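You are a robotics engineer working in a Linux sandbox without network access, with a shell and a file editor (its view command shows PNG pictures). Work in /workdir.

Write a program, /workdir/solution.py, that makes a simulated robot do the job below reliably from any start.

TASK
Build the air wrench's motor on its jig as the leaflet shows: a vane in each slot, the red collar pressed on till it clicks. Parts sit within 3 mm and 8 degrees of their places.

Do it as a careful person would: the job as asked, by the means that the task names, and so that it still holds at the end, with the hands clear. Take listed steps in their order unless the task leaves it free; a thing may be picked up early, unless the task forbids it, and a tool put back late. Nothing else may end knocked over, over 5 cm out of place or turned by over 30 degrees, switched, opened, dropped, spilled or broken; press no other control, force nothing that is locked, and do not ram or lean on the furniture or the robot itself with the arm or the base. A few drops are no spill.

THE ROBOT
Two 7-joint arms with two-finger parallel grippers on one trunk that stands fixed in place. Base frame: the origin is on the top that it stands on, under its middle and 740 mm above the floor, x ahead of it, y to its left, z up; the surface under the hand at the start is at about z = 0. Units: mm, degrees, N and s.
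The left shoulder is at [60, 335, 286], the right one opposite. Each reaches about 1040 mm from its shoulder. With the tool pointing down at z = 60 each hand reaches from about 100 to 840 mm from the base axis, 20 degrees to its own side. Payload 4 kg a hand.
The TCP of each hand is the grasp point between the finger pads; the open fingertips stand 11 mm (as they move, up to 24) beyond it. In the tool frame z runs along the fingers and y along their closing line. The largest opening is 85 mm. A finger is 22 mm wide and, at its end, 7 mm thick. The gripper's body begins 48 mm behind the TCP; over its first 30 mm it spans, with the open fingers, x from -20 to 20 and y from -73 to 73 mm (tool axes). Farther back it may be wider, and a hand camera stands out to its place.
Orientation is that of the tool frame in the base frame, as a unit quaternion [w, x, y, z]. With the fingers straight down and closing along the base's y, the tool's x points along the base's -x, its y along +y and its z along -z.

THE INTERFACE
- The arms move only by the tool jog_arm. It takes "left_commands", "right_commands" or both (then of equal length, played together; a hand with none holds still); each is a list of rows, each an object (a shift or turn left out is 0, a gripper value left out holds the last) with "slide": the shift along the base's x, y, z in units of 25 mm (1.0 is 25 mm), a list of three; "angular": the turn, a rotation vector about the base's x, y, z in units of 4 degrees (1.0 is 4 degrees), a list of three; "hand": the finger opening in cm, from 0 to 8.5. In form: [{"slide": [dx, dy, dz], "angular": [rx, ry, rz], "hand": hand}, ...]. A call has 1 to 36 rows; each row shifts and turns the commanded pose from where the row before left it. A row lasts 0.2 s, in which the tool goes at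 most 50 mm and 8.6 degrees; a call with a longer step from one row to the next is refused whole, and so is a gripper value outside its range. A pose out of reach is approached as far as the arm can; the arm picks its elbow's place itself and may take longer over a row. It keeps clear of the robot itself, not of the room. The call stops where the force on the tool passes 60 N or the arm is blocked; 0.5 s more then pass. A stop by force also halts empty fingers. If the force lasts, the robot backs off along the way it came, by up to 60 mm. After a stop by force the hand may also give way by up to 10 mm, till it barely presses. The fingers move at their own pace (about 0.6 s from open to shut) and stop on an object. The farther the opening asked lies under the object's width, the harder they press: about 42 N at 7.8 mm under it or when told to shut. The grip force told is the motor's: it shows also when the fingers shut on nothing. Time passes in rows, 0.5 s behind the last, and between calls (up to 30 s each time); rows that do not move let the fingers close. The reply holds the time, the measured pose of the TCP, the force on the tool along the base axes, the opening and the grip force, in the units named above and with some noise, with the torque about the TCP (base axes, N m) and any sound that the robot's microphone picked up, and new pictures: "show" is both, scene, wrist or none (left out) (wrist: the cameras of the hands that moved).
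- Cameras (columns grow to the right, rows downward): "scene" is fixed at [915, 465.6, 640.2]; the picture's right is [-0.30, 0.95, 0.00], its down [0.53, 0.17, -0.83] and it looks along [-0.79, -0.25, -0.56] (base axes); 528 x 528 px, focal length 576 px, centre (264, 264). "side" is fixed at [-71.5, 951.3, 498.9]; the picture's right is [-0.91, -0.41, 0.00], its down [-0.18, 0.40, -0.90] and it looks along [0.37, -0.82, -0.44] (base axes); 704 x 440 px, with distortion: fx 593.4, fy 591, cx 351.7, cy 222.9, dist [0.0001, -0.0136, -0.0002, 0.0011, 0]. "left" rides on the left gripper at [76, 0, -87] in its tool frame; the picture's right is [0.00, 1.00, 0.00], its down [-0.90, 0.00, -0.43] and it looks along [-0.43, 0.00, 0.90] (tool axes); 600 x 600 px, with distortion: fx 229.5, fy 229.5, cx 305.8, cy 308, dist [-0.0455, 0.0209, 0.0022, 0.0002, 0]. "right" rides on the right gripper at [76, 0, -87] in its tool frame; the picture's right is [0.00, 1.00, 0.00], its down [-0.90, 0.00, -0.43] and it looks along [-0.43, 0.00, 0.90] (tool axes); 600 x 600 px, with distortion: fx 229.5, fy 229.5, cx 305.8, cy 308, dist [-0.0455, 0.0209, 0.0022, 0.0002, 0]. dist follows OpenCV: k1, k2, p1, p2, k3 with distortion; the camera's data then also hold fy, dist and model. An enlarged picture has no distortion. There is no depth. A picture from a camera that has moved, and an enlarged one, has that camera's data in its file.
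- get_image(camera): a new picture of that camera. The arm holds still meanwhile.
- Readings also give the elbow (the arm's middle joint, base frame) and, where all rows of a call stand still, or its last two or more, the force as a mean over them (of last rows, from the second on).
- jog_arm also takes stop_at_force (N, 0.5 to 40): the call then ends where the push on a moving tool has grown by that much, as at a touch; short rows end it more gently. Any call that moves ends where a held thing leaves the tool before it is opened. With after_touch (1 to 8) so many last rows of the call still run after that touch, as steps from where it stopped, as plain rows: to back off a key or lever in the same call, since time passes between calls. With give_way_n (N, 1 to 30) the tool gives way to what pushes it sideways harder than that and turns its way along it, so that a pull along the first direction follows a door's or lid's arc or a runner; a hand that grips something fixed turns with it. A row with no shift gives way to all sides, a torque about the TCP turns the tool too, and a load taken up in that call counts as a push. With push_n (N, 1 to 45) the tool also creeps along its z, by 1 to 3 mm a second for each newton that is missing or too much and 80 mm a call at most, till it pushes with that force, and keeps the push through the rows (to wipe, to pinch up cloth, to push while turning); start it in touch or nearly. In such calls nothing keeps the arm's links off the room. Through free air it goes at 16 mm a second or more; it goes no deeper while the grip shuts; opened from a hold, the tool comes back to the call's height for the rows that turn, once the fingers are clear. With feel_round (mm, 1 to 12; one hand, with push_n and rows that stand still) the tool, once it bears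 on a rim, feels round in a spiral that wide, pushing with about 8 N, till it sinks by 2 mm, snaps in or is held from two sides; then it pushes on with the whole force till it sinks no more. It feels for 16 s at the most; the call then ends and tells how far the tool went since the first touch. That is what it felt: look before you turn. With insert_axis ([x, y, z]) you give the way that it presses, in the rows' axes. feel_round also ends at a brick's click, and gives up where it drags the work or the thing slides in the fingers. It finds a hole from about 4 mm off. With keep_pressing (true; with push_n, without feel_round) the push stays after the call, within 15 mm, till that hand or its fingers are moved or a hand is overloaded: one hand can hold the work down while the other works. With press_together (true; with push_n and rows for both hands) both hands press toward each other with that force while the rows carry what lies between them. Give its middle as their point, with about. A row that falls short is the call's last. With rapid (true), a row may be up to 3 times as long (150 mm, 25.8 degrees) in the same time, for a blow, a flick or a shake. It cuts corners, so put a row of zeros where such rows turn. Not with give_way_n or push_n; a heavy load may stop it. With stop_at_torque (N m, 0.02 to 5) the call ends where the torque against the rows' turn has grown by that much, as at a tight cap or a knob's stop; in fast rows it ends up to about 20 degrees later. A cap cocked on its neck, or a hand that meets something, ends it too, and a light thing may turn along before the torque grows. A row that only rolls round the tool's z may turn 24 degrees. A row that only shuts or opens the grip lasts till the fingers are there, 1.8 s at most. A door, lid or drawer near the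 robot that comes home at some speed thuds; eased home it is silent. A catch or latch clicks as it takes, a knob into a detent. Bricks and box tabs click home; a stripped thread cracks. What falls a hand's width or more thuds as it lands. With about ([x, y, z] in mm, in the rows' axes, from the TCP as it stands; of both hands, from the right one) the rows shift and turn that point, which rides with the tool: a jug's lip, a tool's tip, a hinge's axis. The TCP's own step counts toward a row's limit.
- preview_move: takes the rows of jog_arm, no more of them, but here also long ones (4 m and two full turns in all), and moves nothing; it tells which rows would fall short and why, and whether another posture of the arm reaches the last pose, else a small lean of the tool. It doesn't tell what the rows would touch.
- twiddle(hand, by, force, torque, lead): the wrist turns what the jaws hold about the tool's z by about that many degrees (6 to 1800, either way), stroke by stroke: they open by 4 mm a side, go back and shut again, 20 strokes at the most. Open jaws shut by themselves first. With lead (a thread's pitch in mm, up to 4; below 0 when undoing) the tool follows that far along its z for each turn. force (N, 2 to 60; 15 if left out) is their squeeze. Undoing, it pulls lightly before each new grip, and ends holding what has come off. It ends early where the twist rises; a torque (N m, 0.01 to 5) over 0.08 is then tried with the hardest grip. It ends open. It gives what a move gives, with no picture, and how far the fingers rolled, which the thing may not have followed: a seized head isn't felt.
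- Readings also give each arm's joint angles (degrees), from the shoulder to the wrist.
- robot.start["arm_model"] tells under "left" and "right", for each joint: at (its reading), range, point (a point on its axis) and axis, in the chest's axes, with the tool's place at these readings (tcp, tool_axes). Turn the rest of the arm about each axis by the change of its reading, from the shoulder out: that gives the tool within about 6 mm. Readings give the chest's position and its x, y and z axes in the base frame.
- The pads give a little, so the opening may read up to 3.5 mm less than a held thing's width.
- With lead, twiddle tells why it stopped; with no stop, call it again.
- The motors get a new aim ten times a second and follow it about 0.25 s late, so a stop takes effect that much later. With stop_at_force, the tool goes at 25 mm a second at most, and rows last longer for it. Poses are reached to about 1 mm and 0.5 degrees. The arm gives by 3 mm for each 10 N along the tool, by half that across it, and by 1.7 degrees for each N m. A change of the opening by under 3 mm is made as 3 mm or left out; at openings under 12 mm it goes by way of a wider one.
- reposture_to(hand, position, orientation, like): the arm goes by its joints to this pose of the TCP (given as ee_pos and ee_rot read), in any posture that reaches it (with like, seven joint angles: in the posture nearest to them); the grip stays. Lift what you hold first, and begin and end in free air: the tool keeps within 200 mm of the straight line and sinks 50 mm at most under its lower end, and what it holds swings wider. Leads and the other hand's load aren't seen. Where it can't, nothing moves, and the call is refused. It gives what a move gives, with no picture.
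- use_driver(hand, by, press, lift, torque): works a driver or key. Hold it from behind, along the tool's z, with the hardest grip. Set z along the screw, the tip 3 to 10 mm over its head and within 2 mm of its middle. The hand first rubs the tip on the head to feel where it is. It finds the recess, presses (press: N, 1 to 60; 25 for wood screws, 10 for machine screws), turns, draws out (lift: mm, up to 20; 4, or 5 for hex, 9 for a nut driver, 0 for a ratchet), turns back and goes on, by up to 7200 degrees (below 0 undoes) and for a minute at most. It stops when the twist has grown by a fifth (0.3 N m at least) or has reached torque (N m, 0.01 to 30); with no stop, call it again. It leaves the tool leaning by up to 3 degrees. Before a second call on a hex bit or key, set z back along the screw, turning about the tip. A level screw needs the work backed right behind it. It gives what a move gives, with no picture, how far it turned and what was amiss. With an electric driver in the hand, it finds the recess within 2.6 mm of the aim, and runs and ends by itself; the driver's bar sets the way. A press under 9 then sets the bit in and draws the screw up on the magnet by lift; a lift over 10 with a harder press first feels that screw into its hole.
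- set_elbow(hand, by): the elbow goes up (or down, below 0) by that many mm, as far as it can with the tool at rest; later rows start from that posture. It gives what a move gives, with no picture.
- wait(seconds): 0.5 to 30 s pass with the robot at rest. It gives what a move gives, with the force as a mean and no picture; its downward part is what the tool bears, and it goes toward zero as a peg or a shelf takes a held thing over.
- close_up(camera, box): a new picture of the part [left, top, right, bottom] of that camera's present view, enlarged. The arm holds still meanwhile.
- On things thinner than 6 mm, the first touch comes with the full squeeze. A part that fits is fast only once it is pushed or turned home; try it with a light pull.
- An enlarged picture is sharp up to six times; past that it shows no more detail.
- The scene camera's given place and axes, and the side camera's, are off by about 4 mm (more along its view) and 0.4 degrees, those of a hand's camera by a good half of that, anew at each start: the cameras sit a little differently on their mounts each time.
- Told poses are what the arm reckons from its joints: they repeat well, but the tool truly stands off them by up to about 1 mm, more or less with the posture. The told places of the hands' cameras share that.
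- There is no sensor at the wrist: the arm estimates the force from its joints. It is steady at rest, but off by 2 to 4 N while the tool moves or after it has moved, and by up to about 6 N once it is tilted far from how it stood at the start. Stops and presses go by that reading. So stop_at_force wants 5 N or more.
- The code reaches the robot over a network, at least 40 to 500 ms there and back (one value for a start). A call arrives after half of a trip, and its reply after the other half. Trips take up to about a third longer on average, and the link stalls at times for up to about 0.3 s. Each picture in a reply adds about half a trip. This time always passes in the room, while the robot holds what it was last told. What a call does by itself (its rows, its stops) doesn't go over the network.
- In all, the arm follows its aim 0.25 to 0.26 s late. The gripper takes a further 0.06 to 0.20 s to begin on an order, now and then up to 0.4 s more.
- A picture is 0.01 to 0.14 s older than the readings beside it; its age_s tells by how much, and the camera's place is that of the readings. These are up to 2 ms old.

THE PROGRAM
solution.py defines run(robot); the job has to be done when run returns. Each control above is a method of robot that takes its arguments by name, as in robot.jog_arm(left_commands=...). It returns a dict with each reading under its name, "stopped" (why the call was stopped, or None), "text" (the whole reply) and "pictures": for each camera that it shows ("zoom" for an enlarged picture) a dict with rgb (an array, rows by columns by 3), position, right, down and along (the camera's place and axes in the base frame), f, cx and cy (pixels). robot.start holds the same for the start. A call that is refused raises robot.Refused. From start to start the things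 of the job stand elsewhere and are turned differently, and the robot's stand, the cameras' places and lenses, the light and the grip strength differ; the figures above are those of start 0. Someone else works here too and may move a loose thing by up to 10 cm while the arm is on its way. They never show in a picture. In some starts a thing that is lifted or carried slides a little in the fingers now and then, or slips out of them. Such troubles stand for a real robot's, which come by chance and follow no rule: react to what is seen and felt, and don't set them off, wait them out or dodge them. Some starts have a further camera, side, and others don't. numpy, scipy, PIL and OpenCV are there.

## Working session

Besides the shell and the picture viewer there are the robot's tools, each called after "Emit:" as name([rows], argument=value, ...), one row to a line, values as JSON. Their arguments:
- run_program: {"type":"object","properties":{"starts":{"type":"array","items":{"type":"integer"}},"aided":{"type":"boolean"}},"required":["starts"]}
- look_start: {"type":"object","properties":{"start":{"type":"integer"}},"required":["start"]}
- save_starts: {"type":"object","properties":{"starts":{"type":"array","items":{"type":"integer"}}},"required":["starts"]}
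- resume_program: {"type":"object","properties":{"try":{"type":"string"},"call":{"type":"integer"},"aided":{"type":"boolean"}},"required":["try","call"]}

Start 0 reads:
t: 0.0
left_ee_pos: [395.4, 486.5, 300.8]
left_ee_rot: [0.003, 0.001, 1.0, -0.001]
left_wrist_force: [0.0, 0.0, 0.0]
left_ft_torque: [0.01, 0.01, 0.0]
left_gripper_width: 85.2
left_grasp_force: 0.1
left_joint angles: [-3.5, 9.4, 25.9, 98.3, -4.5, 73.1, -149.5]
left_elbow: [130.9, 339.9, 701.0]
right_ee_pos: [372.4, 47.5, 248.9]
right_ee_rot: [-0.001, 0.0, 1.0, 0.001]
right_wrist_force: [0.0, 0.0, 0.0]
right_ft_torque: [0.0, -0.01, -0.01]
right_gripper_width: 85.2
right_grasp_force: 0.1
right_joint angles: [50.1, 27.2, 0.0, 81.6, -0.1, 71.2, 129.8]
right_elbow: [187.9, -186.0, 660.0]
chest position: [0.1, 0.0, 285.9]
chest axes: [[1.0, 0.0, 0.0], [0.0, 1.0, 0.0], [0.0, 0.0, 1.0]]
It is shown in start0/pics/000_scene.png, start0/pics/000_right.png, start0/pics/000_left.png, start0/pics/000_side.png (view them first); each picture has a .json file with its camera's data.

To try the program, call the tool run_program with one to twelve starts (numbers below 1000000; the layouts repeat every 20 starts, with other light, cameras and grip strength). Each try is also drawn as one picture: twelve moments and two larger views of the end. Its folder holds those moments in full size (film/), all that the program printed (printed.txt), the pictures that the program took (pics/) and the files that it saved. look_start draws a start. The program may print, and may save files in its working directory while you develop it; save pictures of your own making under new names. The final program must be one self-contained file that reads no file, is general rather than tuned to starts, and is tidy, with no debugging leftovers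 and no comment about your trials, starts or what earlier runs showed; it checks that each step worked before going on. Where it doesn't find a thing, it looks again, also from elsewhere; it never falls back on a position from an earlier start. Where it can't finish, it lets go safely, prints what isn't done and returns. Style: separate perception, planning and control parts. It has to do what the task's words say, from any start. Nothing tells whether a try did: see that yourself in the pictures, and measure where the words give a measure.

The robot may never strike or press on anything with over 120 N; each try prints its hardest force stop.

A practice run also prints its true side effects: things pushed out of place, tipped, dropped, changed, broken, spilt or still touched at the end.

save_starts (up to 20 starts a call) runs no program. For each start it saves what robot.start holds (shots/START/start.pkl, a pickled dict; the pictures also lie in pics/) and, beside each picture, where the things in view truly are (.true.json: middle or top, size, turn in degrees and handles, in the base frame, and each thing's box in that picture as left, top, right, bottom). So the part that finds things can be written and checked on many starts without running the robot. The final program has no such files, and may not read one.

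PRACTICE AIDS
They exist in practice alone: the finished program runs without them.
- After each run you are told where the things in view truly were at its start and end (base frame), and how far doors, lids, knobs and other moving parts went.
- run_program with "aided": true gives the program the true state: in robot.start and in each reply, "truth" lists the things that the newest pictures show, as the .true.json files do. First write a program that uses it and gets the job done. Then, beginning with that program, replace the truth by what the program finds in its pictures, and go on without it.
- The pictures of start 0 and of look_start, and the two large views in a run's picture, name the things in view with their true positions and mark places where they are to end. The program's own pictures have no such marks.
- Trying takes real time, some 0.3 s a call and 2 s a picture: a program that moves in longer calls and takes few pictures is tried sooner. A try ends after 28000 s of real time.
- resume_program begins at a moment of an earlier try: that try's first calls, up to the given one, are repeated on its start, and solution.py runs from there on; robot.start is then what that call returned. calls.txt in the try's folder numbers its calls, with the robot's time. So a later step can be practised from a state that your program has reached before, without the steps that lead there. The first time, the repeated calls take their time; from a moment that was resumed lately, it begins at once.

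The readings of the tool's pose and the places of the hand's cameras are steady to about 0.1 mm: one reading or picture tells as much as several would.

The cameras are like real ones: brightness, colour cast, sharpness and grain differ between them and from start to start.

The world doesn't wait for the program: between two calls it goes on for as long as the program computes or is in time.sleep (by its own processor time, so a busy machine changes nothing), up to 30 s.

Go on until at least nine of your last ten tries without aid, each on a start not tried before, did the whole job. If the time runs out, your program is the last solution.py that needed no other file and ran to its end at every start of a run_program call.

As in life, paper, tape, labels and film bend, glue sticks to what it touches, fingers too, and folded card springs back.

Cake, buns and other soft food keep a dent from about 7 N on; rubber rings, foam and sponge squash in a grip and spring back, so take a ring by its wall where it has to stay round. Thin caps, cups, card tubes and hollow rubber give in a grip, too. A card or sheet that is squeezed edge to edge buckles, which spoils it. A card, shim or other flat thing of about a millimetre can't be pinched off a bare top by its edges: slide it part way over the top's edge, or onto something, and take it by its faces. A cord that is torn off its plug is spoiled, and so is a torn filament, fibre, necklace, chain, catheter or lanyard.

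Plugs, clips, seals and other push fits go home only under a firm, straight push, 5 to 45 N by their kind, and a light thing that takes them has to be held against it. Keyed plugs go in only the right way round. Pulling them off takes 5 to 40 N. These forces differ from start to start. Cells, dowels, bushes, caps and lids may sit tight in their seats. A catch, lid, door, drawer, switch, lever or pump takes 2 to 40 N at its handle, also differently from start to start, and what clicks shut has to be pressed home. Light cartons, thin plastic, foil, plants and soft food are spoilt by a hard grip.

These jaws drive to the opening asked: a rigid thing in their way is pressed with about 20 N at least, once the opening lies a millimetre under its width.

```bash
cd /workdir; ls -laR . | head -60; cat start0/pics/*.json | head -150; nproc; free -g
```

```text
.:
total 16
drwxr-xr-x  4 agent agent 4096 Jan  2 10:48 .
drwxr-xr-x 22 root  root  4096 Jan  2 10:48 ..
drwxr-xr-x  2 agent agent 4096 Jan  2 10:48 pics
drwxr-xr-x  3 agent agent 4096 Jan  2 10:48 start0

./pics:
total 8
drwxr-xr-x 2 agent agent 4096 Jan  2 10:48 .
drwxr-xr-x 4 agent agent 4096 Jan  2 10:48 ..

./start0:
total 12
drwxr-xr-x 3 agent agent 4096 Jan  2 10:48 .
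drwxr-xr-x 4 agent agent 4096 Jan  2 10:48 ..
drwxr-xr-x 2 agent agent 4096 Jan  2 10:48 pics

./start0/pics:
total 1828
drwxr-xr-x 2 agent agent   4096 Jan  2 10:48 .
drwxr-xr-x 3 agent agent   4096 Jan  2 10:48 ..
-rw-r--r-- 1 agent agent    268 Jan  1  1970 000_left.json
-rw-r--r-- 1 agent agent 516098 Jan  1  1970 000_left.png
-rw-r--r-- 1 agent agent    270 Jan  1  1970 000_right.json
-rw-r--r-- 1 agent agent 426783 Jan  1  1970 000_right.png
-rw-r--r-- 1 agent agent    190 Jan  1  1970 000_scene.json
-rw-r--r-- 1 agent agent 447019 Jan  1  1970 000_scene.png
-rw-r--r-- 1 agent agent    274 Jan  1  1970 000_side.json
-rw-r--r-- 1 agent agent 444237 Jan  1  1970 000_side.png
{"position": [318.8, 486.9, 387.9], "right": [0.0025, 1.0, -0.0015], "down": [0.901, -0.0017, 0.434], "along": [0.434, -0.0025, -0.901], "f": 229.5, "cx": 305.8, "cy": 308.0, "fy": 229.5, "dist": [-0.0455, 0.0209, 0.0022, 0.0002, 0], "model": "radial", "age_s": 0.104}{"position": [297.0, 47.0, 338.5], "right": [0.0014, 1.0, 0.0004], "down": [0.9041, -0.0015, 0.4274], "along": [0.4274, -0.0002, -0.9041], "f": 229.5, "cx": 305.8, "cy": 308.0, "fy": 229.5, "dist": [-0.0455, 0.0209, 0.0022, 0.0002, 0], "model": "radial", "age_s": 0.102}{"position": [915.0, 465.6, 640.2], "right": [-0.2981, 0.9545, 0.0], "down": [0.5345, 0.167, -0.8285], "along": [-0.7908, -0.247, -0.56], "f": 575.7, "cx": 264.0, "cy": 264.0, "age_s": 0.11}{"position": [-71.5, 951.3, 498.9], "right": [-0.9105, -0.4134, 0.0], "down": [-0.1806, 0.3978, -0.8995], "along": [0.3719, -0.819, -0.4369], "f": 593.4, "cx": 351.7, "cy": 222.9, "fy": 591.0, "dist": [0.0001, -0.0136, -0.0002, 0.0011, 0], "model": "radial", "age_s": 0.098}2
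               total        used        free      shared  buff/cache   available
Mem:               3           0           3           0           0           3
Swap:              0           0           0
```

View /workdir/start0/pics/000_scene.png

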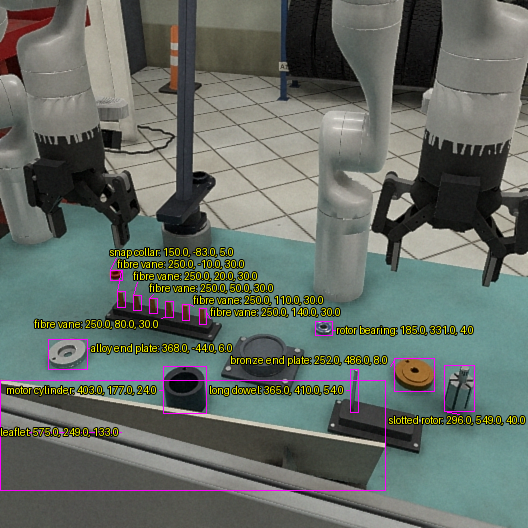

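View /workdir/start0/pics/000_right.png

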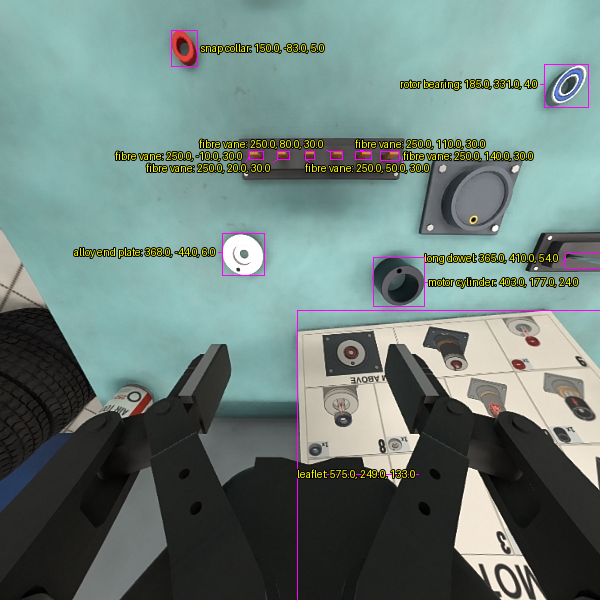

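View /workdir/start0/pics/000_left.png

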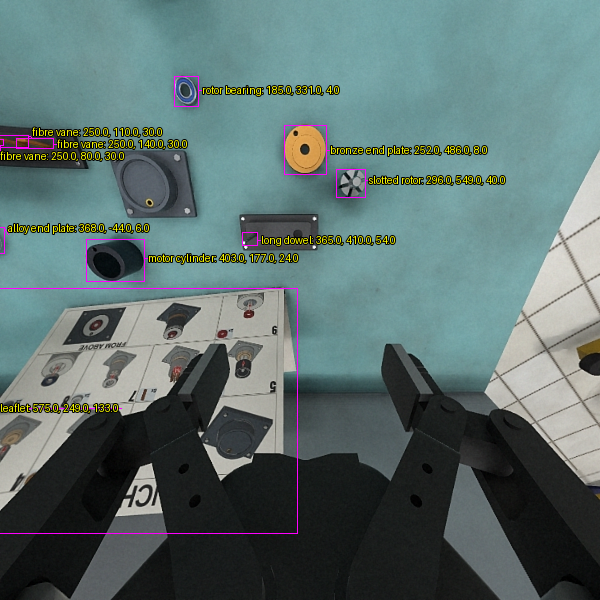

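View /workdir/start0/pics/000_side.png

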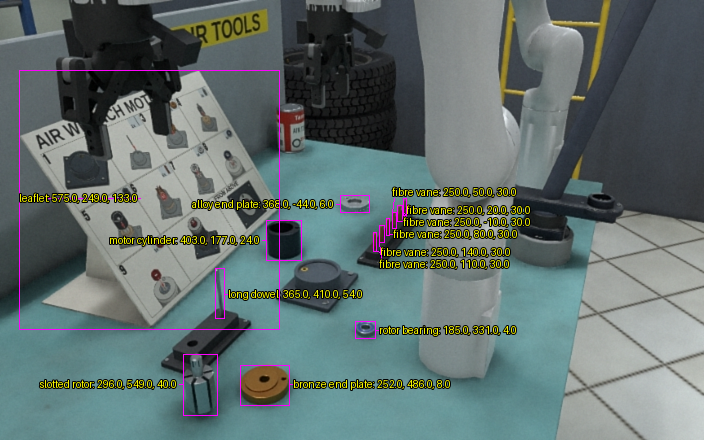

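Emit:
save_starts(starts=[0,1,2,3,4,5,6,7,8,9,10,11,12,13,14,15,16,17,18,19])

```text
shots/0: start.pkl, pics/000_scene.true.json, pics/000_right.true.json, pics/000_left.true.json, pics/000_side.true.json
shots/1: start.pkl, pics/000_scene.true.json, pics/000_right.true.json, pics/000_left.true.json, pics/000_side.true.json
shots/2: start.pkl, pics/000_scene.true.json, pics/000_right.true.json, pics/000_left.true.json, pics/000_side.true.json
shots/3: start.pkl, pics/000_scene.true.json, pics/000_right.true.json, pics/000_left.true.json, pics/000_side.true.json
shots/4: start.pkl, pics/000_scene.true.json, pics/000_right.true.json, pics/000_left.true.json, pics/000_side.true.json
shots/5: start.pkl, pics/000_scene.true.json, pics/000_right.true.json, pics/000_left.true.json, pics/000_side.true.json
shots/6: start.pkl, pics/000_scene.true.json, pics/000_right.true.json, pics/000_left.true.json, pics/000_side.true.json
shots/7: start.pkl, pics/000_scene.true.json, pics/000_right.true.json, pics/000_left.true.json, pics/000_side.true.json
shots/8: start.pkl, pics/000_scene.true.json, pics/000_right.true.json, pics/000_left.true.json, pics/000_side.true.json
shots/9: start.pkl, pics/000_scene.true.json, pics/000_right.true.json, pics/000_left.true.json, pics/000_side.true.json
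shots/10: start.pkl, pics/000_scene.true.json, pics/000_right.true.json, pics/000_left.true.json, pics/000_side.true.json
shots/11: start.pkl, pics/000_scene.true.json, pics/000_right.true.json, pics/000_left.true.json, pics/000_side.true.json
shots/12: start.pkl, pics/000_scene.true.json, pics/000_right.true.json, pics/000_left.true.json, pics/000_side.true.json
shots/13: start.pkl, pics/000_scene.true.json, pics/000_right.true.json, pics/000_left.true.json, pics/000_side.true.json
shots/14: start.pkl, pics/000_scene.true.json, pics/000_right.true.json, pics/000_left.true.json, pics/000_side.true.json
shots/15: start.pkl, pics/000_scene.true.json, pics/000_right.true.json, pics/000_left.true.json, pics/000_side.true.json
shots/16: start.pkl, pics/000_scene.true.json, pics/000_right.true.json, pics/000_left.true.json, pics/000_side.true.json
shots/17: start.pkl, pics/000_scene.true.json, pics/000_right.true.json, pics/000_left.true.json, pics/000_side.true.json
shots/18: start.pkl, pics/000_scene.true.json, pics/000_right.true.json, pics/000_left.true.json, pics/000_side.true.json
shots/19: start.pkl, pics/000_scene.true.json, pics/000_right.true.json, pics/000_left.true.json, pics/000_side.true.json
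```

```bash
cd /workdir; ls; ls -R shots/0; cat shots/0/pics/*scene.true.json; python3 -c "import cv2, numpy, scipy, sys; print(cv2.__version__, numpy.__version__, scipy.__version__, sys.version)"; pip list 2>/dev/null
```

```text
pics
shots
start0
shots/0:
pics
start.pkl

shots/0/pics:
000_left.json
000_left.png
000_left.true.json
000_right.json
000_right.png
000_right.true.json
000_scene.json
000_scene.png
000_scene.true.json
000_side.json
000_side.png
000_side.true.json
{"time_s": 0.0, "things": [{"name": "long dowel", "centre": [365.0, 410.0, 54.0], "size": [5.0, 5.0, 92.0], "yaw": -90.0, "tilt": 0, "foot_top_z": [8.0, 100.0], "box": [350, 369, 358, 412]}, {"name": "bronze end plate", "centre": [252.0, 486.0, 8.0], "size": [58.0, 58.0, 15.0], "yaw": 124.0, "tilt": 0, "foot_top_z": [0.0, 15.0], "box": [394, 358, 434, 391]}, {"name": "slotted rotor", "centre": [296.0, 549.0, 40.0], "size": [33.0, 33.0, 80.0], "yaw": -134.0, "tilt": 0, "foot_top_z": [0.0, 80.0], "box": [444, 365, 474, 411]}, {"name": "motor cylinder", "centre": [403.0, 177.0, 24.0], "size": [58.0, 58.0, 47.0], "yaw": 111.0, "tilt": 0, "foot_top_z": [0.0, 47.0], "box": [163, 366, 206, 413]}, {"name": "fibre vane", "centre": [250.0, 140.0, 30.0], "size": [10.0, 3.0, 43.0], "yaw": -90.0, "tilt": 0, "foot_top_z": [8.0, 51.0], "box": [199, 308, 206, 324]}, {"name": "fibre vane", "centre": [250.0, 110.0, 30.0], "size": [10.0, 3.0, 43.0], "yaw": -90.0, "tilt": 0, "foot_top_z": [8.0, 51.0], "box": [182, 304, 189, 320]}, {"name": "fibre vane", "centre": [250.0, 80.0, 30.0], "size": [10.0, 3.0, 43.0], "yaw": -90.0, "tilt": 0, "foot_top_z": [8.0, 51.0], "box": [165, 301, 173, 317]}, {"name": "fibre vane", "centre": [250.0, 50.0, 30.0], "size": [10.0, 3.0, 43.0], "yaw": -90.0, "tilt": 0, "foot_top_z": [8.0, 51.0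], "box": [149, 298, 157, 313]}, {"name": "fibre vane", "centre": [250.0, 20.0, 30.0], "size": [10.0, 3.0, 43.0], "yaw": -90.0, "tilt": 0, "foot_top_z": [8.0, 51.0], "box": [133, 295, 141, 310]}, {"name": "fibre vane", "centre": [250.0, -10.0, 30.0], "size": [10.0, 3.0, 43.0], "yaw": -90.0, "tilt": 0, "foot_top_z": [8.0, 51.0], "box": [117, 291, 125, 307]}, {"name": "alloy end plate", "centre": [368.0, -44.0, 6.0], "size": [58.0, 58.0, 12.0], "yaw": -114.0, "tilt": 0, "foot_top_z": [0.0, 12.0], "box": [48, 339, 87, 369]}, {"name": "rotor bearing", "centre": [185.0, 331.0, 4.0], "size": [28.0, 28.0, 8.0], "yaw": -110.0, "tilt": 0, "foot_top_z": [0.0, 8.0], "box": [315, 321, 332, 335]}, {"name": "snap collar", "centre": [150.0, -83.0, 5.0], "size": [22.0, 22.0, 9.0], "yaw": -5.0, "tilt": 0, "foot_top_z": [0.0, 9.0], "box": [110, 270, 122, 280]}, {"name": "leaflet", "centre": [575.0, 249.0, 133.0], "size": [420.0, 193.0, 265.0], "yaw": -84.0, "tilt": 0, "foot_top_z": [0.0, 265.0], "box": [0, 380, 385, 490]}]}4.12.0 2.3.5 1.16.1 3.13.15 (main, Aug  5 2026, 12:25:43) [GCC 15.3.0]
```

```bash
cd /workdir; cat > /tmp/a.py <<'E'
import json,glob,pickle,numpy as np
for s in range(20):
    d={}
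    for f in glob.glob(f'shots/{s}/pics/*.true.json'):
        for t in json.load(open(f))['things']:
            d[(t['name'],tuple(t['centre']))]=t
    st=pickle.load(open(f'shots/{s}/start.pkl','rb'))
    print('== ',s,list(st['pictures']),st['left_ee_pos'],st['right_ee_pos'],st['chest position'], st['chest axes'][0], st['pictures']['scene']['position'])
    for k in sorted(d):
        t=d[k]; print('   ',t['name'],t['centre'],t['size'],t['yaw'],t['tilt'],t['foot_top_z'])
print(st.keys()); print(st['text']); print(st['arm_model'])
for k,v in st['pictures'].items(): print(k,{a:(b if a!='rgb' else b.shape) for a,b in v.items()})
E
python3 /tmp/a.py | grep -v 'fibre vane' | cut -c1-2500; python3 /tmp/a.py | grep -c 'fibre vane'
```

```text
==  0 ['scene', 'right', 'left', 'side'] [395.4, 486.5, 300.8] [372.4, 47.5, 248.9] [0.1, 0.0, 285.9] [1.0, 0.0, 0.0] [915.  465.6 640.2]
    alloy end plate [368.0, -44.0, 6.0] [58.0, 58.0, 12.0] -114.0 0 [0.0, 12.0]
    bronze end plate [252.0, 486.0, 8.0] [58.0, 58.0, 15.0] 124.0 0 [0.0, 15.0]
    leaflet [575.0, 249.0, 133.0] [420.0, 193.0, 265.0] -84.0 0 [0.0, 265.0]
    long dowel [365.0, 410.0, 54.0] [5.0, 5.0, 92.0] -90.0 0 [8.0, 100.0]
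    motor cylinder [403.0, 177.0, 24.0] [58.0, 58.0, 47.0] 111.0 0 [0.0, 47.0]
    rotor bearing [185.0, 331.0, 4.0] [28.0, 28.0, 8.0] -110.0 0 [0.0, 8.0]
    slotted rotor [296.0, 549.0, 40.0] [33.0, 33.0, 80.0] -134.0 0 [0.0, 80.0]
    snap collar [150.0, -83.0, 5.0] [22.0, 22.0, 9.0] -5.0 0 [0.0, 9.0]
==  1 ['scene', 'right', 'left', 'side'] [502.2, 419.3, 307.7] [372.3, -52.8, 294.6] [0.0, -0.1, 285.8] [1.0, 0.0, 0.0] [273.6 755.4 761.4]
    alloy end plate [290.0, -256.0, 6.0] [58.0, 58.0, 12.0] 174.0 0 [0.0, 12.0]
    bronze end plate [158.0, 142.0, 8.0] [58.0, 58.0, 15.0] 23.0 0 [0.0, 15.0]
    leaflet [591.0, 134.0, 133.0] [420.0, 193.0, 265.0] -86.0 0 [0.0, 265.0]
    long dowel [365.0, 310.0, 54.0] [5.0, 5.0, 92.0] -90.0 0 [8.0, 100.0]
    motor cylinder [424.0, 164.0, 24.0] [58.0, 58.0, 47.0] -157.0 0 [0.0, 47.0]
    rotor bearing [369.0, -10.0, 4.0] [28.0, 28.0, 8.0] 85.0 0 [0.0, 8.0]
    slotted rotor [206.0, 450.0, 40.0] [33.0, 33.0, 80.0] -36.0 0 [0.0, 80.0]
    snap collar [97.0, -42.0, 5.0] [22.0, 22.0, 9.0] 149.0 0 [0.0, 9.0]
==  2 ['scene', 'right', 'left', 'side'] [541.0, 450.9, 248.8] [450.9, -92.9, 265.0] [0.2, -0.2, 286.0] [1.0, 0.0, 0.0] [ -17.8 -333.   867.3]
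    alloy end plate [402.0, 27.0, 6.0] [58.0, 58.0, 12.0] -52.0 0 [0.0, 12.0]
    bronze end plate [131.0, -10.0, 8.0] [58.0, 58.0, 15.0] 95.0 0 [0.0, 15.0]
    leaflet [582.0, 238.0, 133.0] [420.0, 193.0, 265.0] -90.0 0 [0.0, 265.0]
    long dowel [365.0, 310.0, 54.0] [5.0, 5.0, 92.0] -90.0 0 [8.0, 100.0]
    motor cylinder [424.0, 228.0, 24.0] [58.0, 58.0, 47.0] -158.0 0 [0.0, 47.0]
    rotor bearing [444.0, -176.0, 4.0] [28.0, 28.0, 8.0] 177.0 0 [0.0, 8.0]
    slotted rotor [162.0, 379.0, 40.0] [33.0, 33.0, 80.0] -31.0 0 [0.0, 80.0]
    snap collar [310.0, -114.0, 5.0] [22.0, 22.0, 9.0] 69.0 0 [0.0, 9.0]
    tool oil tin [657.0, -400.0, 55.0] [66.0, 66.0, 110.0] -76.0 0 [0.0, 110.0]
==  3 ['scene', 'right', 'left', 'side'] [448.6, 101.6, 285.4] [465.1, -281.2, 262.0] [-0.2, 0.1, 285.7] [1.0, 0.0, 0.0] [409.8 640.8 792.8]
    alloy end plate [325.0, -339.0, 6.0] [58.0, 58.0, 12.0] -102.0 0 [0.0, 12.0]
    bronze end plate [369.0, 336.0, 8.0] [58.0, 58.0, 15.0] 65.0 0 [0.0, 15.0]
    leaflet [533.0, -1.0, 133.0] [420.0, 193.0, 265.0] -92.0 0 [0.0, 265.0]
    long dowel [315.0, 160.0, 54.0] [5.0, 5.0, 92.0] -90.0 0 [8.0, 100.0]
    motor cylinder [216.0, 354.0, 24.0] [58.0, 58.0, 47.0] 130.0 0 [0.0, 47.0]
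    rotor bearing [379.0, 89.0, 4.0] [28.0, 28.0, 8.0] -138.0 0 [0.0, 8.0]
    slotted rotor [323.0, -38.0, 40.0] [33.0, 33.0, 80.0] 93.0 0 [0.0, 80.0]
    snap collar [34.0, -212.0, 5.0] [22.0, 22.0, 9.0] -56.0 0 [0.0, 9.0]
    tool oil tin [607.0, -550.0, 55.0] [66.0, 66.0, 110.0] -76.0 0 [0.0, 110.0]
==  4 ['scene', 'right', 'left', 'side'] [477.7, 258.9, 315.0] [447.9, -105.4, 308.5] [-0.0, 0.0, 285.9] [1.0, 0.0, 0.0] [-190.9  438.8  859.9]
    alloy end plate [253.0, 19.0, 6.0] [58.0, 58.0, 12.0] -109.0 0 [0.0, 12.0]
    bronze end plate [139.0, 215.0, 8.0] [58.0, 58.0, 15.0] -170.0 0 [0.0, 15.0]
    leaflet [500.0, 112.0, 133.0] [420.0, 193.0, 265.0] -89.0 0 [0.0, 265.0]
    long dowel [265.0, 260.0, 54.0] [5.0, 5.0, 92.0] -90.0 0 [8.0, 100.0]
    motor cylinder [89.0, 123.0, 24.0] [58.0, 58.0, 47.0] 168.0 0 [0.0, 47.0]
    rotor bearing [243.0, -69.0, 4.0] [28.0, 28.0, 8.0] 72.0 0 [0.0, 8.0]
    slotted rotor [322.0, 175.0, 40.0] [33.0, 33.0, 80.0] 31.0 0 [0.0, 80.0]
    snap collar [261.0, -175.0, 5.0] [22.0, 22.0, 9.0] -57.0 0 [0.0, 9.0]
    tool oil tin [557.0, -450.0, 55.0] [66.0, 66.0, 110.0] -76.0 0 [0.0, 110.0]
==  5 ['scene', 'right', 'left', 'side'] [445.7, 115.7, 267.7] [455.1, -297.8, 266.2] [-0.0, 0.0, 285.6] [1.0, 0.0, 0.0] [ -15.1 -522.3  832.4]
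    alloy end plate [473.0, -241.0, 6.0] [58.0, 58.0, 12.0] -54.0 0 [0.0, 12.0]
    bronze end plate [258.0, 357.0, 8.0] [58.0, 58.0, 15.0] -172.0 0 [0.0, 15.0]
    leaflet [532.0, 98.0, 133.0] [420.0, 193.0, 265.0] -90.0 0 [0.0, 265.0]
    long dowel [315.0, 160.0, 54.0] [5.0, 5.0, 92.0] -90.0 0 [8.0, 100.0]
    motor cylinder [134.0, 230.0, 24.0] [58.0, 58.0, 47.0] 166.0 0 [0.0, 47.0]
    rotor bearing [381.0, -131.0, 4.0] [28.0, 28.0, 8.0] -95.0 0 [0.0, 8.0]
    slotted rotor [387.0, 203.0, 40.0] [33.0, 33.0, 80.0] -40.0 0 [0.0, 80.0]
    snap collar [274.0, -111.0, 5.0] [22.0, 22.0, 9.0] 42.0 0 [0.0, 9.0]
    tool oil tin [607.0, -550.0, 55.0] [66.0, 66.0, 110.0] -76.0 0 [0.0, 110.0]
==  6 ['scene', 'right', 'left', 'side'] [537.9, 76.9, 355.4] [372.9, -268.6, 330.6] [-0.2, 0.0, 285.8] [1.0, 0.0, 0.0] [-128.1  308.4  856.5]
    alloy end plate [261.0, -340.0, 6.0] [58.0, 58.0, 12.0] -168.0 0 [0.0, 12.0]
    bronze end plate [298.0, 100.0, 8.0] [58.0, 58.0, 15.0] 49.0 0 [0.0, 15.0]
    leaflet [522.0, 49.0, 133.0] [420.0, 193.0, 265.0] -90.0 0 [0.0, 265.0]
    long dowel [315.0, 160.0, 54.0] [5.0, 5.0, 92.0] -90.0 0 [8.0, 100.0]
    motor cylinder [138.0, 108.0, 24.0] [58.0, 58.0, 47.0] -171.0 0 [0.0, 47.0]
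    rotor bearing [338.0, -6.0, 4.0] [28.0, 28.0, 8.0] 123.0 0 [0.0, 8.0]
    slotted rotor [380.0, 134.0, 40.0] [33.0, 33.0, 80.0] -39.0 0 [0.0, 80.0]
    snap collar [394.0, -128.0, 5.0] [22.0, 22.0, 9.0] -4.0 0 [0.0, 9.0]
==  7 ['scene', 'right', 'left', 'side'] [478.5, 443.5, 269.9] [376.3, -3.9, 281.9] [-0.0, 0.2, 285.9] [1.0, 0.0, 0.0] [ 794.3 -119.2  728.2]
    alloy end plate [367.0, -14.0, 6.0] [58.0, 58.0, 12.0] -75.0 0 [0.0, 12.0]
    bronze end plate [214.0, 377.0, 8.0] [58.0, 58.0, 15.0] -30.0 0 [0.0, 15.0]
    leaflet [589.0, 138.0, 133.0] [420.0, 193.0, 265.0] -91.0 0 [0.0, 265.0]
    long dowel [365.0, 310.0, 54.0] [5.0, 5.0, 92.0] -90.0 0 [8.0, 100.0]
    motor cylinder [413.0, 198.0, 24.0] [58.0, 58.0, 47.0] 105.0 0 [0.0, 47.0]
    rotor bearing [186.0, 259.0, 4.0] [28.0, 28.0, 8.0] -154.0 0 [0.0, 8.0]
    slotted rotor [167.0, 187.0, 40.0] [33.0, 33.0, 80.0] -104.0 0 [0.0, 80.0]
    snap collar [326.0, 59.0, 5.0] [22.0, 22.0, 9.0] 150.0 0 [0.0, 9.0]
==  8 ['scene', 'right', 'left', 'side'] [428.0, 458.5, 323.5] [375.4, 19.6, 276.8] [-0.1, 0.1, 285.9] [1.0, 0.0, 0.0] [ -88.9 -299.6  815.6]
    alloy end plate [438.0, -97.0, 6.0] [58.0, 58.0, 12.0] 179.0 0 [0.0, 12.0]
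    bronze end plate [71.0, 474.0, 8.0] [58.0, 58.0, 15.0] -74.0 0 [0.0, 15.0]
    leaflet [534.0, 342.0, 133.0] [420.0, 193.0, 265.0] -86.0 0 [0.0, 265.0]
    long dowel [365.0, 410.0, 54.0] [5.0, 5.0, 92.0] -90.0 0 [8.0, 100.0]
    motor cylinder [333.0, 594.0, 24.0] [58.0, 58.0, 47.0] 135.0 0 [0.0, 47.0]
    rotor bearing [209.0, 362.0, 4.0] [28.0, 28.0, 8.0] -159.0 0 [0.0, 8.0]
    slotted rotor [382.0, 305.0, 40.0] [33.0, 33.0, 80.0] -46.0 0 [0.0, 80.0]
    snap collar [310.0, -48.0, 5.0] [22.0, 22.0, 9.0] -127.0 0 [0.0, 9.0]
==  9 ['scene', 'right', 'left', 'side'] [451.6, 85.8, 283.2] [455.8, -296.0, 322.4] [-0.0, -0.1, 285.9] [1.0, 0.0, 0.0] [-253.4  418.5  777.7]
    alloy end plate [133.0, -186.0, 6.0] [58.0, 58.0, 12.0] -38.0 0 [0.0, 12.0]
    bronze end plate [122.0, -24.0, 8.0] [58.0, 58.0, 15.0] -162.0 0 [0.0, 15.0]
    leaflet [550.0, 23.0, 133.0] [420.0, 193.0, 265.0] -91.0 0 [0.0, 265.0]
    long dowel [315.0, 160.0, 54.0] [5.0, 5.0, 92.0] -90.0 0 [8.0, 100.0]
    motor cylinder [141.0, 197.0, 24.0] [58.0, 58.0, 47.0] 8.0 0 [0.0, 47.0]
    rotor bearing [317.0, 95.0, 4.0] [28.0, 28.0, 8.0] 43.0 0 [0.0, 8.0]
    slotted rotor [322.0, -181.0, 40.0] [33.0, 33.0, 80.0] -100.0 0 [0.0, 80.0]
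    snap collar [337.0, -198.0, 5.0] [22.0, 22.0, 9.0] 49.0 0 [0.0, 9.0]
    tool oil tin [607.0, -550.0, 55.0] [66.0, 66.0, 110.0] -76.0 0 [0.0, 110.0]
==  10 ['scene', 'right', 'left', 'side'] [418.2, 467.2, 337.9] [376.5, -4.5, 347.9] [0.2, -0.1, 285.8] [1.0, 0.0, 0.0] [-173.  -422.4  760.5]
    alloy end plate [308.0, -226.0, 6.0] [58.0, 58.0, 12.0] -60.0 0 [0.0, 12.0]
    bronze end plate [179.0, 251.0, 8.0] [58.0, 58.0, 15.0] 120.0 0 [0.0, 15.0]
    leaflet [574.0, 128.0, 133.0] [420.0, 193.0, 265.0] -95.0 0 [0.0, 265.0]
    long dowel [365.0, 310.0, 54.0] [5.0, 5.0, 92.0] -90.0 0 [8.0, 100.0]
    motor cylinder [348.0, 254.0, 24.0] [58.0, 58.0, 47.0] -55.0 0 [0.0, 47.0]
    rotor bearing [82.0, -83.0, 4.0] [28.0, 28.0, 8.0] -100.0 0 [0.0, 8.0]
    slotted rotor [296.0, 421.0, 40.0] [33.0, 33.0, 80.0] -145.0 0 [0.0, 80.0]
    snap collar [405.0, 161.0, 5.0] [22.0, 22.0, 9.0] -160.0 0 [0.0, 9.0]
==  11 ['scene', 'right', 'left', 'side'] [391.2, 241.3, 326.6] [446.6, -110.0, 275.8] [-0.1, 0.0, 285.9] [1.0, 0.0, 0.0] [ 87.1 823.8 579.3]
    alloy end plate [390.0, 59.0, 6.0] [58.0, 58.0, 12.0] -171.0 0 [0.0, 12.0]
    bronze end plate [146.0, 410.0, 8.0] [58.0, 58.0, 15.0] -166.0 0 [0.0, 15.0]
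    leaflet [585.0, 174.0, 133.0] [420.0, 193.0, 265.0] -90.0 0 [0.0, 265.0]
    long dowel [365.0, 310.0, 54.0] [5.0, 5.0, 92.0] -90.0 0 [8.0, 100.0]
    motor cylinder [429.0, 180.0, 24.0] [58.0, 58.0, 47.0] 92.0 0 [0.0, 47.0]
    rotor bearing [174.0, -80.0, 4.0] [28.0, 28.0, 8.0] 42.0 0 [0.0, 8.0]
    slotted rotor [291.0, 263.0, 40.0] [33.0, 33.0, 80.0] 126.0 0 [0.0, 80.0]
    snap collar [245.0, -215.0, 5.0] [22.0, 22.0, 9.0] -98.0 0 [0.0, 9.0]
    tool oil tin [657.0, -400.0, 55.0] [66.0, 66.0, 110.0] -76.0 0 [0.0, 110.0]
==  12 ['scene', 'right', 'left', 'side'] [539.0, -68.5, 289.6] [469.9, -487.6, 300.1] [-0.1, 0.0, 285.9] [1.0, 0.0, 0.0] [-235.4 -100.2  725.7]
    alloy end plate [348.0, -522.0, 6.0] [58.0, 58.0, 12.0] 167.0 0 [0.0, 12.0]
    bronze end plate [352.0, -46.0, 8.0] [58.0, 58.0, 15.0] 177.0 0 [0.0, 15.0]
    leaflet [532.0, 31.0, 133.0] [420.0, 193.0, 265.0] -46.0 0 [0.0, 265.0]
    long dowel [251.0, -18.0, 54.0] [5.0, 5.0, 92.0] -45.0 0 [8.0, 100.0]
    motor cylinder [405.0, -138.0, 24.0] [58.0, 58.0, 47.0] -175.0 0 [0.0, 47.0]
    rotor bearing [290.0, -268.0, 4.0] [28.0, 28.0, 8.0] 132.0 0 [0.0, 8.0]
    slotted rotor [241.0, -148.0, 40.0] [33.0, 33.0, 80.0] 45.0 0 [0.0, 80.0]
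    snap collar [300.0, -377.0, 5.0] [22.0, 22.0, 9.0] 132.0 0 [0.0, 9.0]
==  13 ['scene', 'right', 'left', 'side'] [418.7, 467.2, 285.8] [376.0, 11.9, 285.0] [0.1, 0.1, 285.9] [1.0, 0.0, 0.0] [-244.2 -421.8  663.8]
    alloy end plate [361.0, -141.0, 6.0] [58.0, 58.0, 12.0] 115.0 0 [0.0, 12.0]
    bronze end plate [245.0, 287.0, 8.0] [58.0, 58.0, 15.0] -148.0 0 [0.0, 15.0]
    leaflet [583.0, 63.0, 133.0] [420.0, 193.0, 265.0] -91.0 0 [0.0, 265.0]
    long dowel [365.0, 310.0, 54.0] [5.0, 5.0, 92.0] -90.0 0 [8.0, 100.0]
    motor cylinder [137.0, 92.0, 24.0] [58.0, 58.0, 47.0] -59.0 0 [0.0, 47.0]
    rotor bearing [389.0, 29.0, 4.0] [28.0, 28.0, 8.0] -66.0 0 [0.0, 8.0]
    slotted rotor [231.0, 447.0, 40.0] [33.0, 33.0, 80.0] -66.0 0 [0.0, 80.0]
    snap collar [144.0, 183.0, 5.0] [22.0, 22.0, 9.0] 59.0 0 [0.0, 9.0]
==  14 ['scene', 'right', 'left', 'side'] [376.1, 14.0, 259.3] [503.5, -395.5, 329.8] [0.1, 0.0, 286.0] [1.0, 0.0, 0.0] [-124.2  298.6  892.1]
    alloy end plate [150.0, 54.0, 6.0] [58.0, 58.0, 12.0] -96.0 0 [0.0, 12.0]
    bronze end plate [159.0, 164.0, 8.0] [58.0, 58.0, 15.0] -140.0 0 [0.0, 15.0]
    leaflet [532.0, -81.0, 133.0] [420.0, 193.0, 265.0] -88.0 0 [0.0, 265.0]
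    long dowel [315.0, 160.0, 54.0] [5.0, 5.0, 92.0] -90.0 0 [8.0, 100.0]
    motor cylinder [361.0, -34.0, 24.0] [58.0, 58.0, 47.0] -47.0 0 [0.0, 47.0]
    rotor bearing [105.0, -214.0, 4.0] [28.0, 28.0, 8.0] 165.0 0 [0.0, 8.0]
    slotted rotor [100.0, 12.0, 40.0] [33.0, 33.0, 80.0] -116.0 0 [0.0, 80.0]
    snap collar [383.0, -325.0, 5.0] [22.0, 22.0, 9.0] 45.0 0 [0.0, 9.0]
    tool oil tin [607.0, -550.0, 55.0] [66.0, 66.0, 110.0] -76.0 0 [0.0, 110.0]
==  15 ['scene', 'right', 'left', 'side'] [368.9, 73.2, 329.5] [445.2, -311.9, 303.7] [-0.1, -0.0, 285.7] [1.0, 0.0, 0.0] [691.5 469.3 621. ]
    alloy end plate [296.0, -208.0, 6.0] [58.0, 58.0, 12.0] -114.0 0 [0.0, 12.0]
    bronze end plate [113.0, -119.0, 8.0] [58.0, 58.0, 15.0] -99.0 0 [0.0, 15.0]
    leaflet [475.0, 137.0, 133.0] [420.0, 193.0, 265.0] -84.0 0 [0.0, 265.0]
    long dowel [315.0, 160.0, 54.0] [5.0, 5.0, 92.0] -90.0 0 [8.0, 100.0]
    motor cylinder [225.0, 207.0, 24.0] [58.0, 58.0, 47.0] 35.0 0 [0.0, 47.0]
    rotor bearing [258.0, -356.0, 4.0] [28.0, 28.0, 8.0] -148.0 0 [0.0, 8.0]
    slotted rotor [132.0, 124.0, 40.0] [33.0, 33.0, 80.0] 91.0 0 [0.0, 80.0]
    snap collar [376.0, -297.0, 5.0] [22.0, 22.0, 9.0] -23.0 0 [0.0, 9.0]
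    tool oil tin [607.0, -550.0, 55.0] [66.0, 66.0, 110.0] -76.0 0 [0.0, 110.0]
==  16 ['scene', 'right', 'left', 'side'] [446.1, 114.1, 247.2] [450.3, -305.1, 319.9] [0.0, -0.1, 285.8] [1.0, 0.0, 0.0] [1057.7 -469.7  913.2]
    alloy end plate [111.0, 43.0, 6.0] [58.0, 58.0, 12.0] 133.0 0 [0.0, 12.0]
    bronze end plate [29.0, -106.0, 8.0] [58.0, 58.0, 15.0] -81.0 0 [0.0, 15.0]
    leaflet [500.0, 42.0, 133.0] [420.0, 193.0, 265.0] -96.0 0 [0.0, 265.0]
    long dowel [315.0, 160.0, 54.0] [5.0, 5.0, 92.0] -90.0 0 [8.0, 100.0]
    motor cylinder [217.0, 146.0, 24.0] [58.0, 58.0, 47.0] 70.0 0 [0.0, 47.0]
    rotor bearing [135.0, -220.0, 4.0] [28.0, 28.0, 8.0] 144.0 0 [0.0, 8.0]
    slotted rotor [244.0, 307.0, 40.0] [33.0, 33.0, 80.0] 84.0 0 [0.0, 80.0]
    snap collar [391.0, -255.0, 5.0] [22.0, 22.0, 9.0] 24.0 0 [0.0, 9.0]
    tool oil tin [607.0, -550.0, 55.0] [66.0, 66.0, 110.0] -76.0 0 [0.0, 110.0]
==  17 ['scene', 'right', 'left', 'side'] [451.7, 87.4, 269.8] [454.9, -297.9, 260.2] [0.1, -0.0, 285.9] [1.0, 0.0, 0.0] [  72.6 -505.   897.4]
    alloy end plate [104.0, 14.0, 6.0] [58.0, 58.0, 12.0] 12.0 0 [0.0, 12.0]
    bronze end plate [350.0, 33.0, 8.0] [58.0, 58.0, 15.0] 54.0 0 [0.0, 15.0]
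    leaflet [511.0, 58.0, 133.0] [420.0, 193.0, 265.0] -90.0 0 [0.0, 265.0]
    long dowel [315.0, 160.0, 54.0] [5.0, 5.0, 92.0] -90.0 0 [8.0, 100.0]
    motor cylinder [114.0, 149.0, 24.0] [58.0, 58.0, 47.0] -59.0 0 [0.0, 47.0]
    rotor bearing [152.0, -56.0, 4.0] [28.0, 28.0, 8.0] 61.0 0 [0.0, 8.0]
    slotted rotor [288.0, 327.0, 40.0] [33.0, 33.0, 80.0] -33.0 0 [0.0, 80.0]
    snap collar [254.0, -95.0, 5.0] [22.0, 22.0, 9.0] -91.0 0 [0.0, 9.0]
    tool oil tin [607.0, -550.0, 55.0] [66.0, 66.0, 110.0] -76.0 0 [0.0, 110.0]
==  18 ['scene', 'right', 'left', 'side'] [441.4, 516.8, 324.3] [374.1, 34.5, 350.8] [0.0, 0.0, 285.8] [1.0, 0.0, 0.0] [ -44.  -317.9  888.9]
    alloy end plate [112.0, 109.0, 6.0] [58.0, 58.0, 12.0] 25.0 0 [0.0, 12.0]
    bronze end plate [280.0, 293.0, 8.0] [58.0, 58.0, 15.0] 109.0 0 [0.0, 15.0]
    leaflet [585.0, 226.0, 133.0] [420.0, 193.0, 265.0] -96.0 0 [0.0, 265.0]
    long dowel [365.0, 310.0, 54.0] [5.0, 5.0, 92.0] -90.0 0 [8.0, 100.0]
    motor cylinder [61.0, 222.0, 24.0] [58.0, 58.0, 47.0] 8.0 0 [0.0, 47.0]
    rotor bearing [393.0, 225.0, 4.0] [28.0, 28.0, 8.0] 118.0 0 [0.0, 8.0]
    slotted rotor [444.0, 400.0, 16.0] [33.0, 33.0, 80.0] 88.0 90 [-7.0, 39.0]
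    snap collar [412.0, 176.0, 5.0] [22.0, 22.0, 9.0] -149.0 0 [0.0, 9.0]
==  19 ['scene', 'right', 'left', 'side'] [535.5, 91.6, 247.9] [440.9, -429.8, 298.4] [-0.0, -0.0, 285.9] [1.0, 0.0, 0.0] [-374.8  578.9 1131.7]
    alloy end plate [311.0, -145.0, 6.0] [58.0, 58.0, 12.0] -100.0 0 [0.0, 12.0]
    bronze end plate [125.0, -11.0, 8.0] [58.0, 58.0, 15.0] 171.0 0 [0.0, 15.0]
    leaflet [540.0, -107.0, 133.0] [420.0, 193.0, 265.0] -88.0 0 [0.0, 265.0]
    long dowel [315.0, 160.0, 54.0] [5.0, 5.0, 92.0] -90.0 0 [8.0, 100.0]
    motor cylinder [28.0, 193.0, 24.0] [58.0, 58.0, 47.0] 71.0 0 [0.0, 47.0]
    rotor bearing [351.0, -22.0, 4.0] [28.0, 28.0, 8.0] 93.0 0 [0.0, 8.0]
    slotted rotor [240.0, -64.0, 40.0] [33.0, 33.0, 80.0] -62.0 0 [0.0, 80.0]
    snap collar [304.0, -373.0, 5.0] [22.0, 22.0, 9.0] 90.0 0 [0.0, 9.0]
    tool oil tin [607.0, -550.0, 55.0] [66.0, 66.0, 110.0] -76.0 0 [0.0, 110.0]
dict_keys(['stopped', 'text', 't', 'left_ee_pos', 'left_ee_rot', 'left_wrist_force', 'left_ft_torque', 'left_gripper_width', 'left_grasp_force', 'left_joint angles', 'left_elbow', 'right_ee_pos', 'right_ee_rot', 'right_wrist_force', 'right_ft_torque', 'right_gripper_width', 'right_grasp_force', 'right_joint angles', 'right_elbow', 'chest position', 'chest axes', 'pictures', 'arm_model'])
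t: 0.0
left_ee_pos: [535.5, 91.6, 247.9]
left_ee_rot: [0.0, 0.0, 1.0, 0.0]
left_wrist_force: [-0.1, 0.3, 0.1]
left_ft_torque: [-0.04, -0.01, -0.01]
left_gripper_width: 85.2
left_grasp_force: 0.0
left_joint angles: [11.2, 35.9, -28.4, 71.4, 16.7, 76.7, 141.2]
left_elbow: [301.4, 287.9, 627.8]
right_ee_pos: [440.9, -429.8, 298.4]
right_ee_rot: [0.0, 0.0, 1.0, 0.0]
right_wrist_force: [-0.3, 0.1, 0.1]
right_ft_torque: [-0.02, -0.02, 0.0]
right_gripper_width: 85.2
right_grasp_force: 0.0
right_joint angles: [24.9, 16.0, 52.1, 95.0, -13.0, 75.3, -150.6]
right_elbow: [173.1, -286.0, 689.1]
chest position: [-0.0, -0.0, 285.9]
chest axes: [[1.0, 0.0, 0.0], [0.0, 1.0, 0.0], [0.0, 0.0, 1.0]]
{'left': {'at': [11.22, 35.94, -28.41, 71.43, 16.7, 76.65, 141.19], 'range': [[-175.0, 175.0], [-126.0, 126.0], [-175.0, 175.0], [2.0, 145.0], [-175.0, 175.0], [-117.0, 117.0], [-175.0, 175.0]], 'point': [[60.0, 330.0, -128.3], [61.0, 335.3, 0.0], [183.4, 317.5, 170.4], [301.0, 288.5, 342.5], [455.4, 156.3, 296.0], [535.6, 91.5, 271.5], [535.4, 91.5, 104.0]], 'axis': [[0.0, 0.0, -1.0], [0.1945, 0.9809, 0.0], [0.5757, -0.1142, 0.8097], [0.5489, 0.7879, -0.2792], [0.7578, -0.61, -0.2315], [0.6271, 0.7789, 0.0003], [-0.0003, 0.0007, -1.0]], 'slides': [False, False, False, False, False, False, False], 'tcp': [535.4, 91.6, -38.0], 'tool_axes': [[-1.0, 0.0005, 0.0003], [0.0005, 1.0, 0.0007], [-0.0003, 0.0007, -1.0]]}, 'right': {'at': [24.87, 16.02, 52.06, 95.01, -12.99, 75.31, -150.57], 'range': [[-175.0, 175.0], [-126.0, 126.0], [-175.0, 175.0], [2.0, 145.0], [-175.0, 175.0], [-117.0, 117.0], [-175.0, 175.0]], 'point': [[60.0, -330.0, -128.3], [62.3, -334.9, 0.0], [117.6, -316.2, 202.2], [173.0, -286.2, 403.1], [351.4, -379.7, 349.0], [440.8, -429.9, 322.2], [440.9, -429.9, 154.7]], 'axis': [[0.0, 0.0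, 1.0], [-0.4205, 0.9073, 0.0], [-0.2504, -0.1161, -0.9612], [0.4291, 0.8766, -0.2176], [-0.8427, 0.4753, 0.2529], [0.4912, 0.871, -0.0002], [-0.0005, 0.0006, 1.0]], 'slides': [False, False, False, False, False, False, False], 'tcp': [441.0, -429.9, 12.7], 'tool_axes': [[-1.0, -0.0002, -0.0005], [-0.0002, 1.0, -0.0005], [0.0005, -0.0006, -1.0]]}}
scene {'position': array([-374.8,  578.9, 1131.7]), 'right': array([-0.7425, -0.6698,  0.    ]), 'down': array([-0.5078,  0.563 , -0.652 ]), 'along': array([ 0.4367, -0.4842, -0.7582]), 'f': 709.2, 'cx': 264.0, 'cy': 264.0, 'age_s': 0.049, 'rgb': (528, 528, 3)}
right {'position': array([ 365.6, -430.3,  388. ]), 'right': array([-2.3e-03,  1.0e+00,  2.0e-04]), 'down': array([0.9026, 0.002 , 0.4304]), 'along': array([ 0.4304,  0.0011, -0.9026]), 'f': 229.5, 'cx': 305.8, 'cy': 308.0, 'fy': 229.5, 'dist': array([-0.0455,  0.0209,  0.0022,  0.0002,  0.    ]), 'model': 'radial', 'age_s': 0.025, 'rgb': (600, 600, 3)}
left {'position': array([459.2,  91.8, 335.4]), 'right': array([-0.0015,  1.    ,  0.0014]), 'down': array([9.030e-01, 7.000e-04, 4.297e-01]), 'along': array([ 0.4297,  0.0019, -0.903 ]), 'f': 229.5, 'cx': 305.8, 'cy': 308.0, 'fy': 229.5, 'dist': array([-0.0455,  0.0209,  0.0022,  0.0002,  0.    ]), 'model': 'radial', 'age_s': 0.053, 'rgb': (600, 600, 3)}
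side {'position': array([ 467.8, -957.4,  360.3]), 'right': array([0.969, 0.247, 0.   ]), 'down': array([ 0.0639, -0.2508, -0.9659]), 'along': array([-0.2386,  0.936 , -0.2588]), 'f': 595.9, 'cx': 351.7, 'cy': 222.9, 'fy': 593.5, 'dist': array([ 0.0001, -0.0136, -0.0002,  0.0011,  0.    ]), 'model': 'radial', 'age_s': 0.046, 'rgb': (440, 704, 3)}
119
```

```bash
cd /workdir; mkdir -p v; cat > /tmp/b.py <<'E'
import cv2,numpy as np
for g in range(5):
    rows=[]
    for s in range(4*g,4*g+4):
        ims=[]
        for c in ['scene','right','left','side']:
            im=cv2.imread(f'shots/{s}/pics/000_{c}.png')
            im=cv2.resize(im,(int(im.shape[1]*440/im.shape[0]),440),interpolation=cv2.INTER_AREA)
            ims.append(im)
        r=np.hstack(ims); cv2.putText(r,str(s),(5,25),0,0.9,(0,0,255),2); rows.append(r)
    cv2.imwrite(f'v/sheet{g}.png',np.vstack(rows))
E
python3 /tmp/b.py
```

```text
(no output)
```

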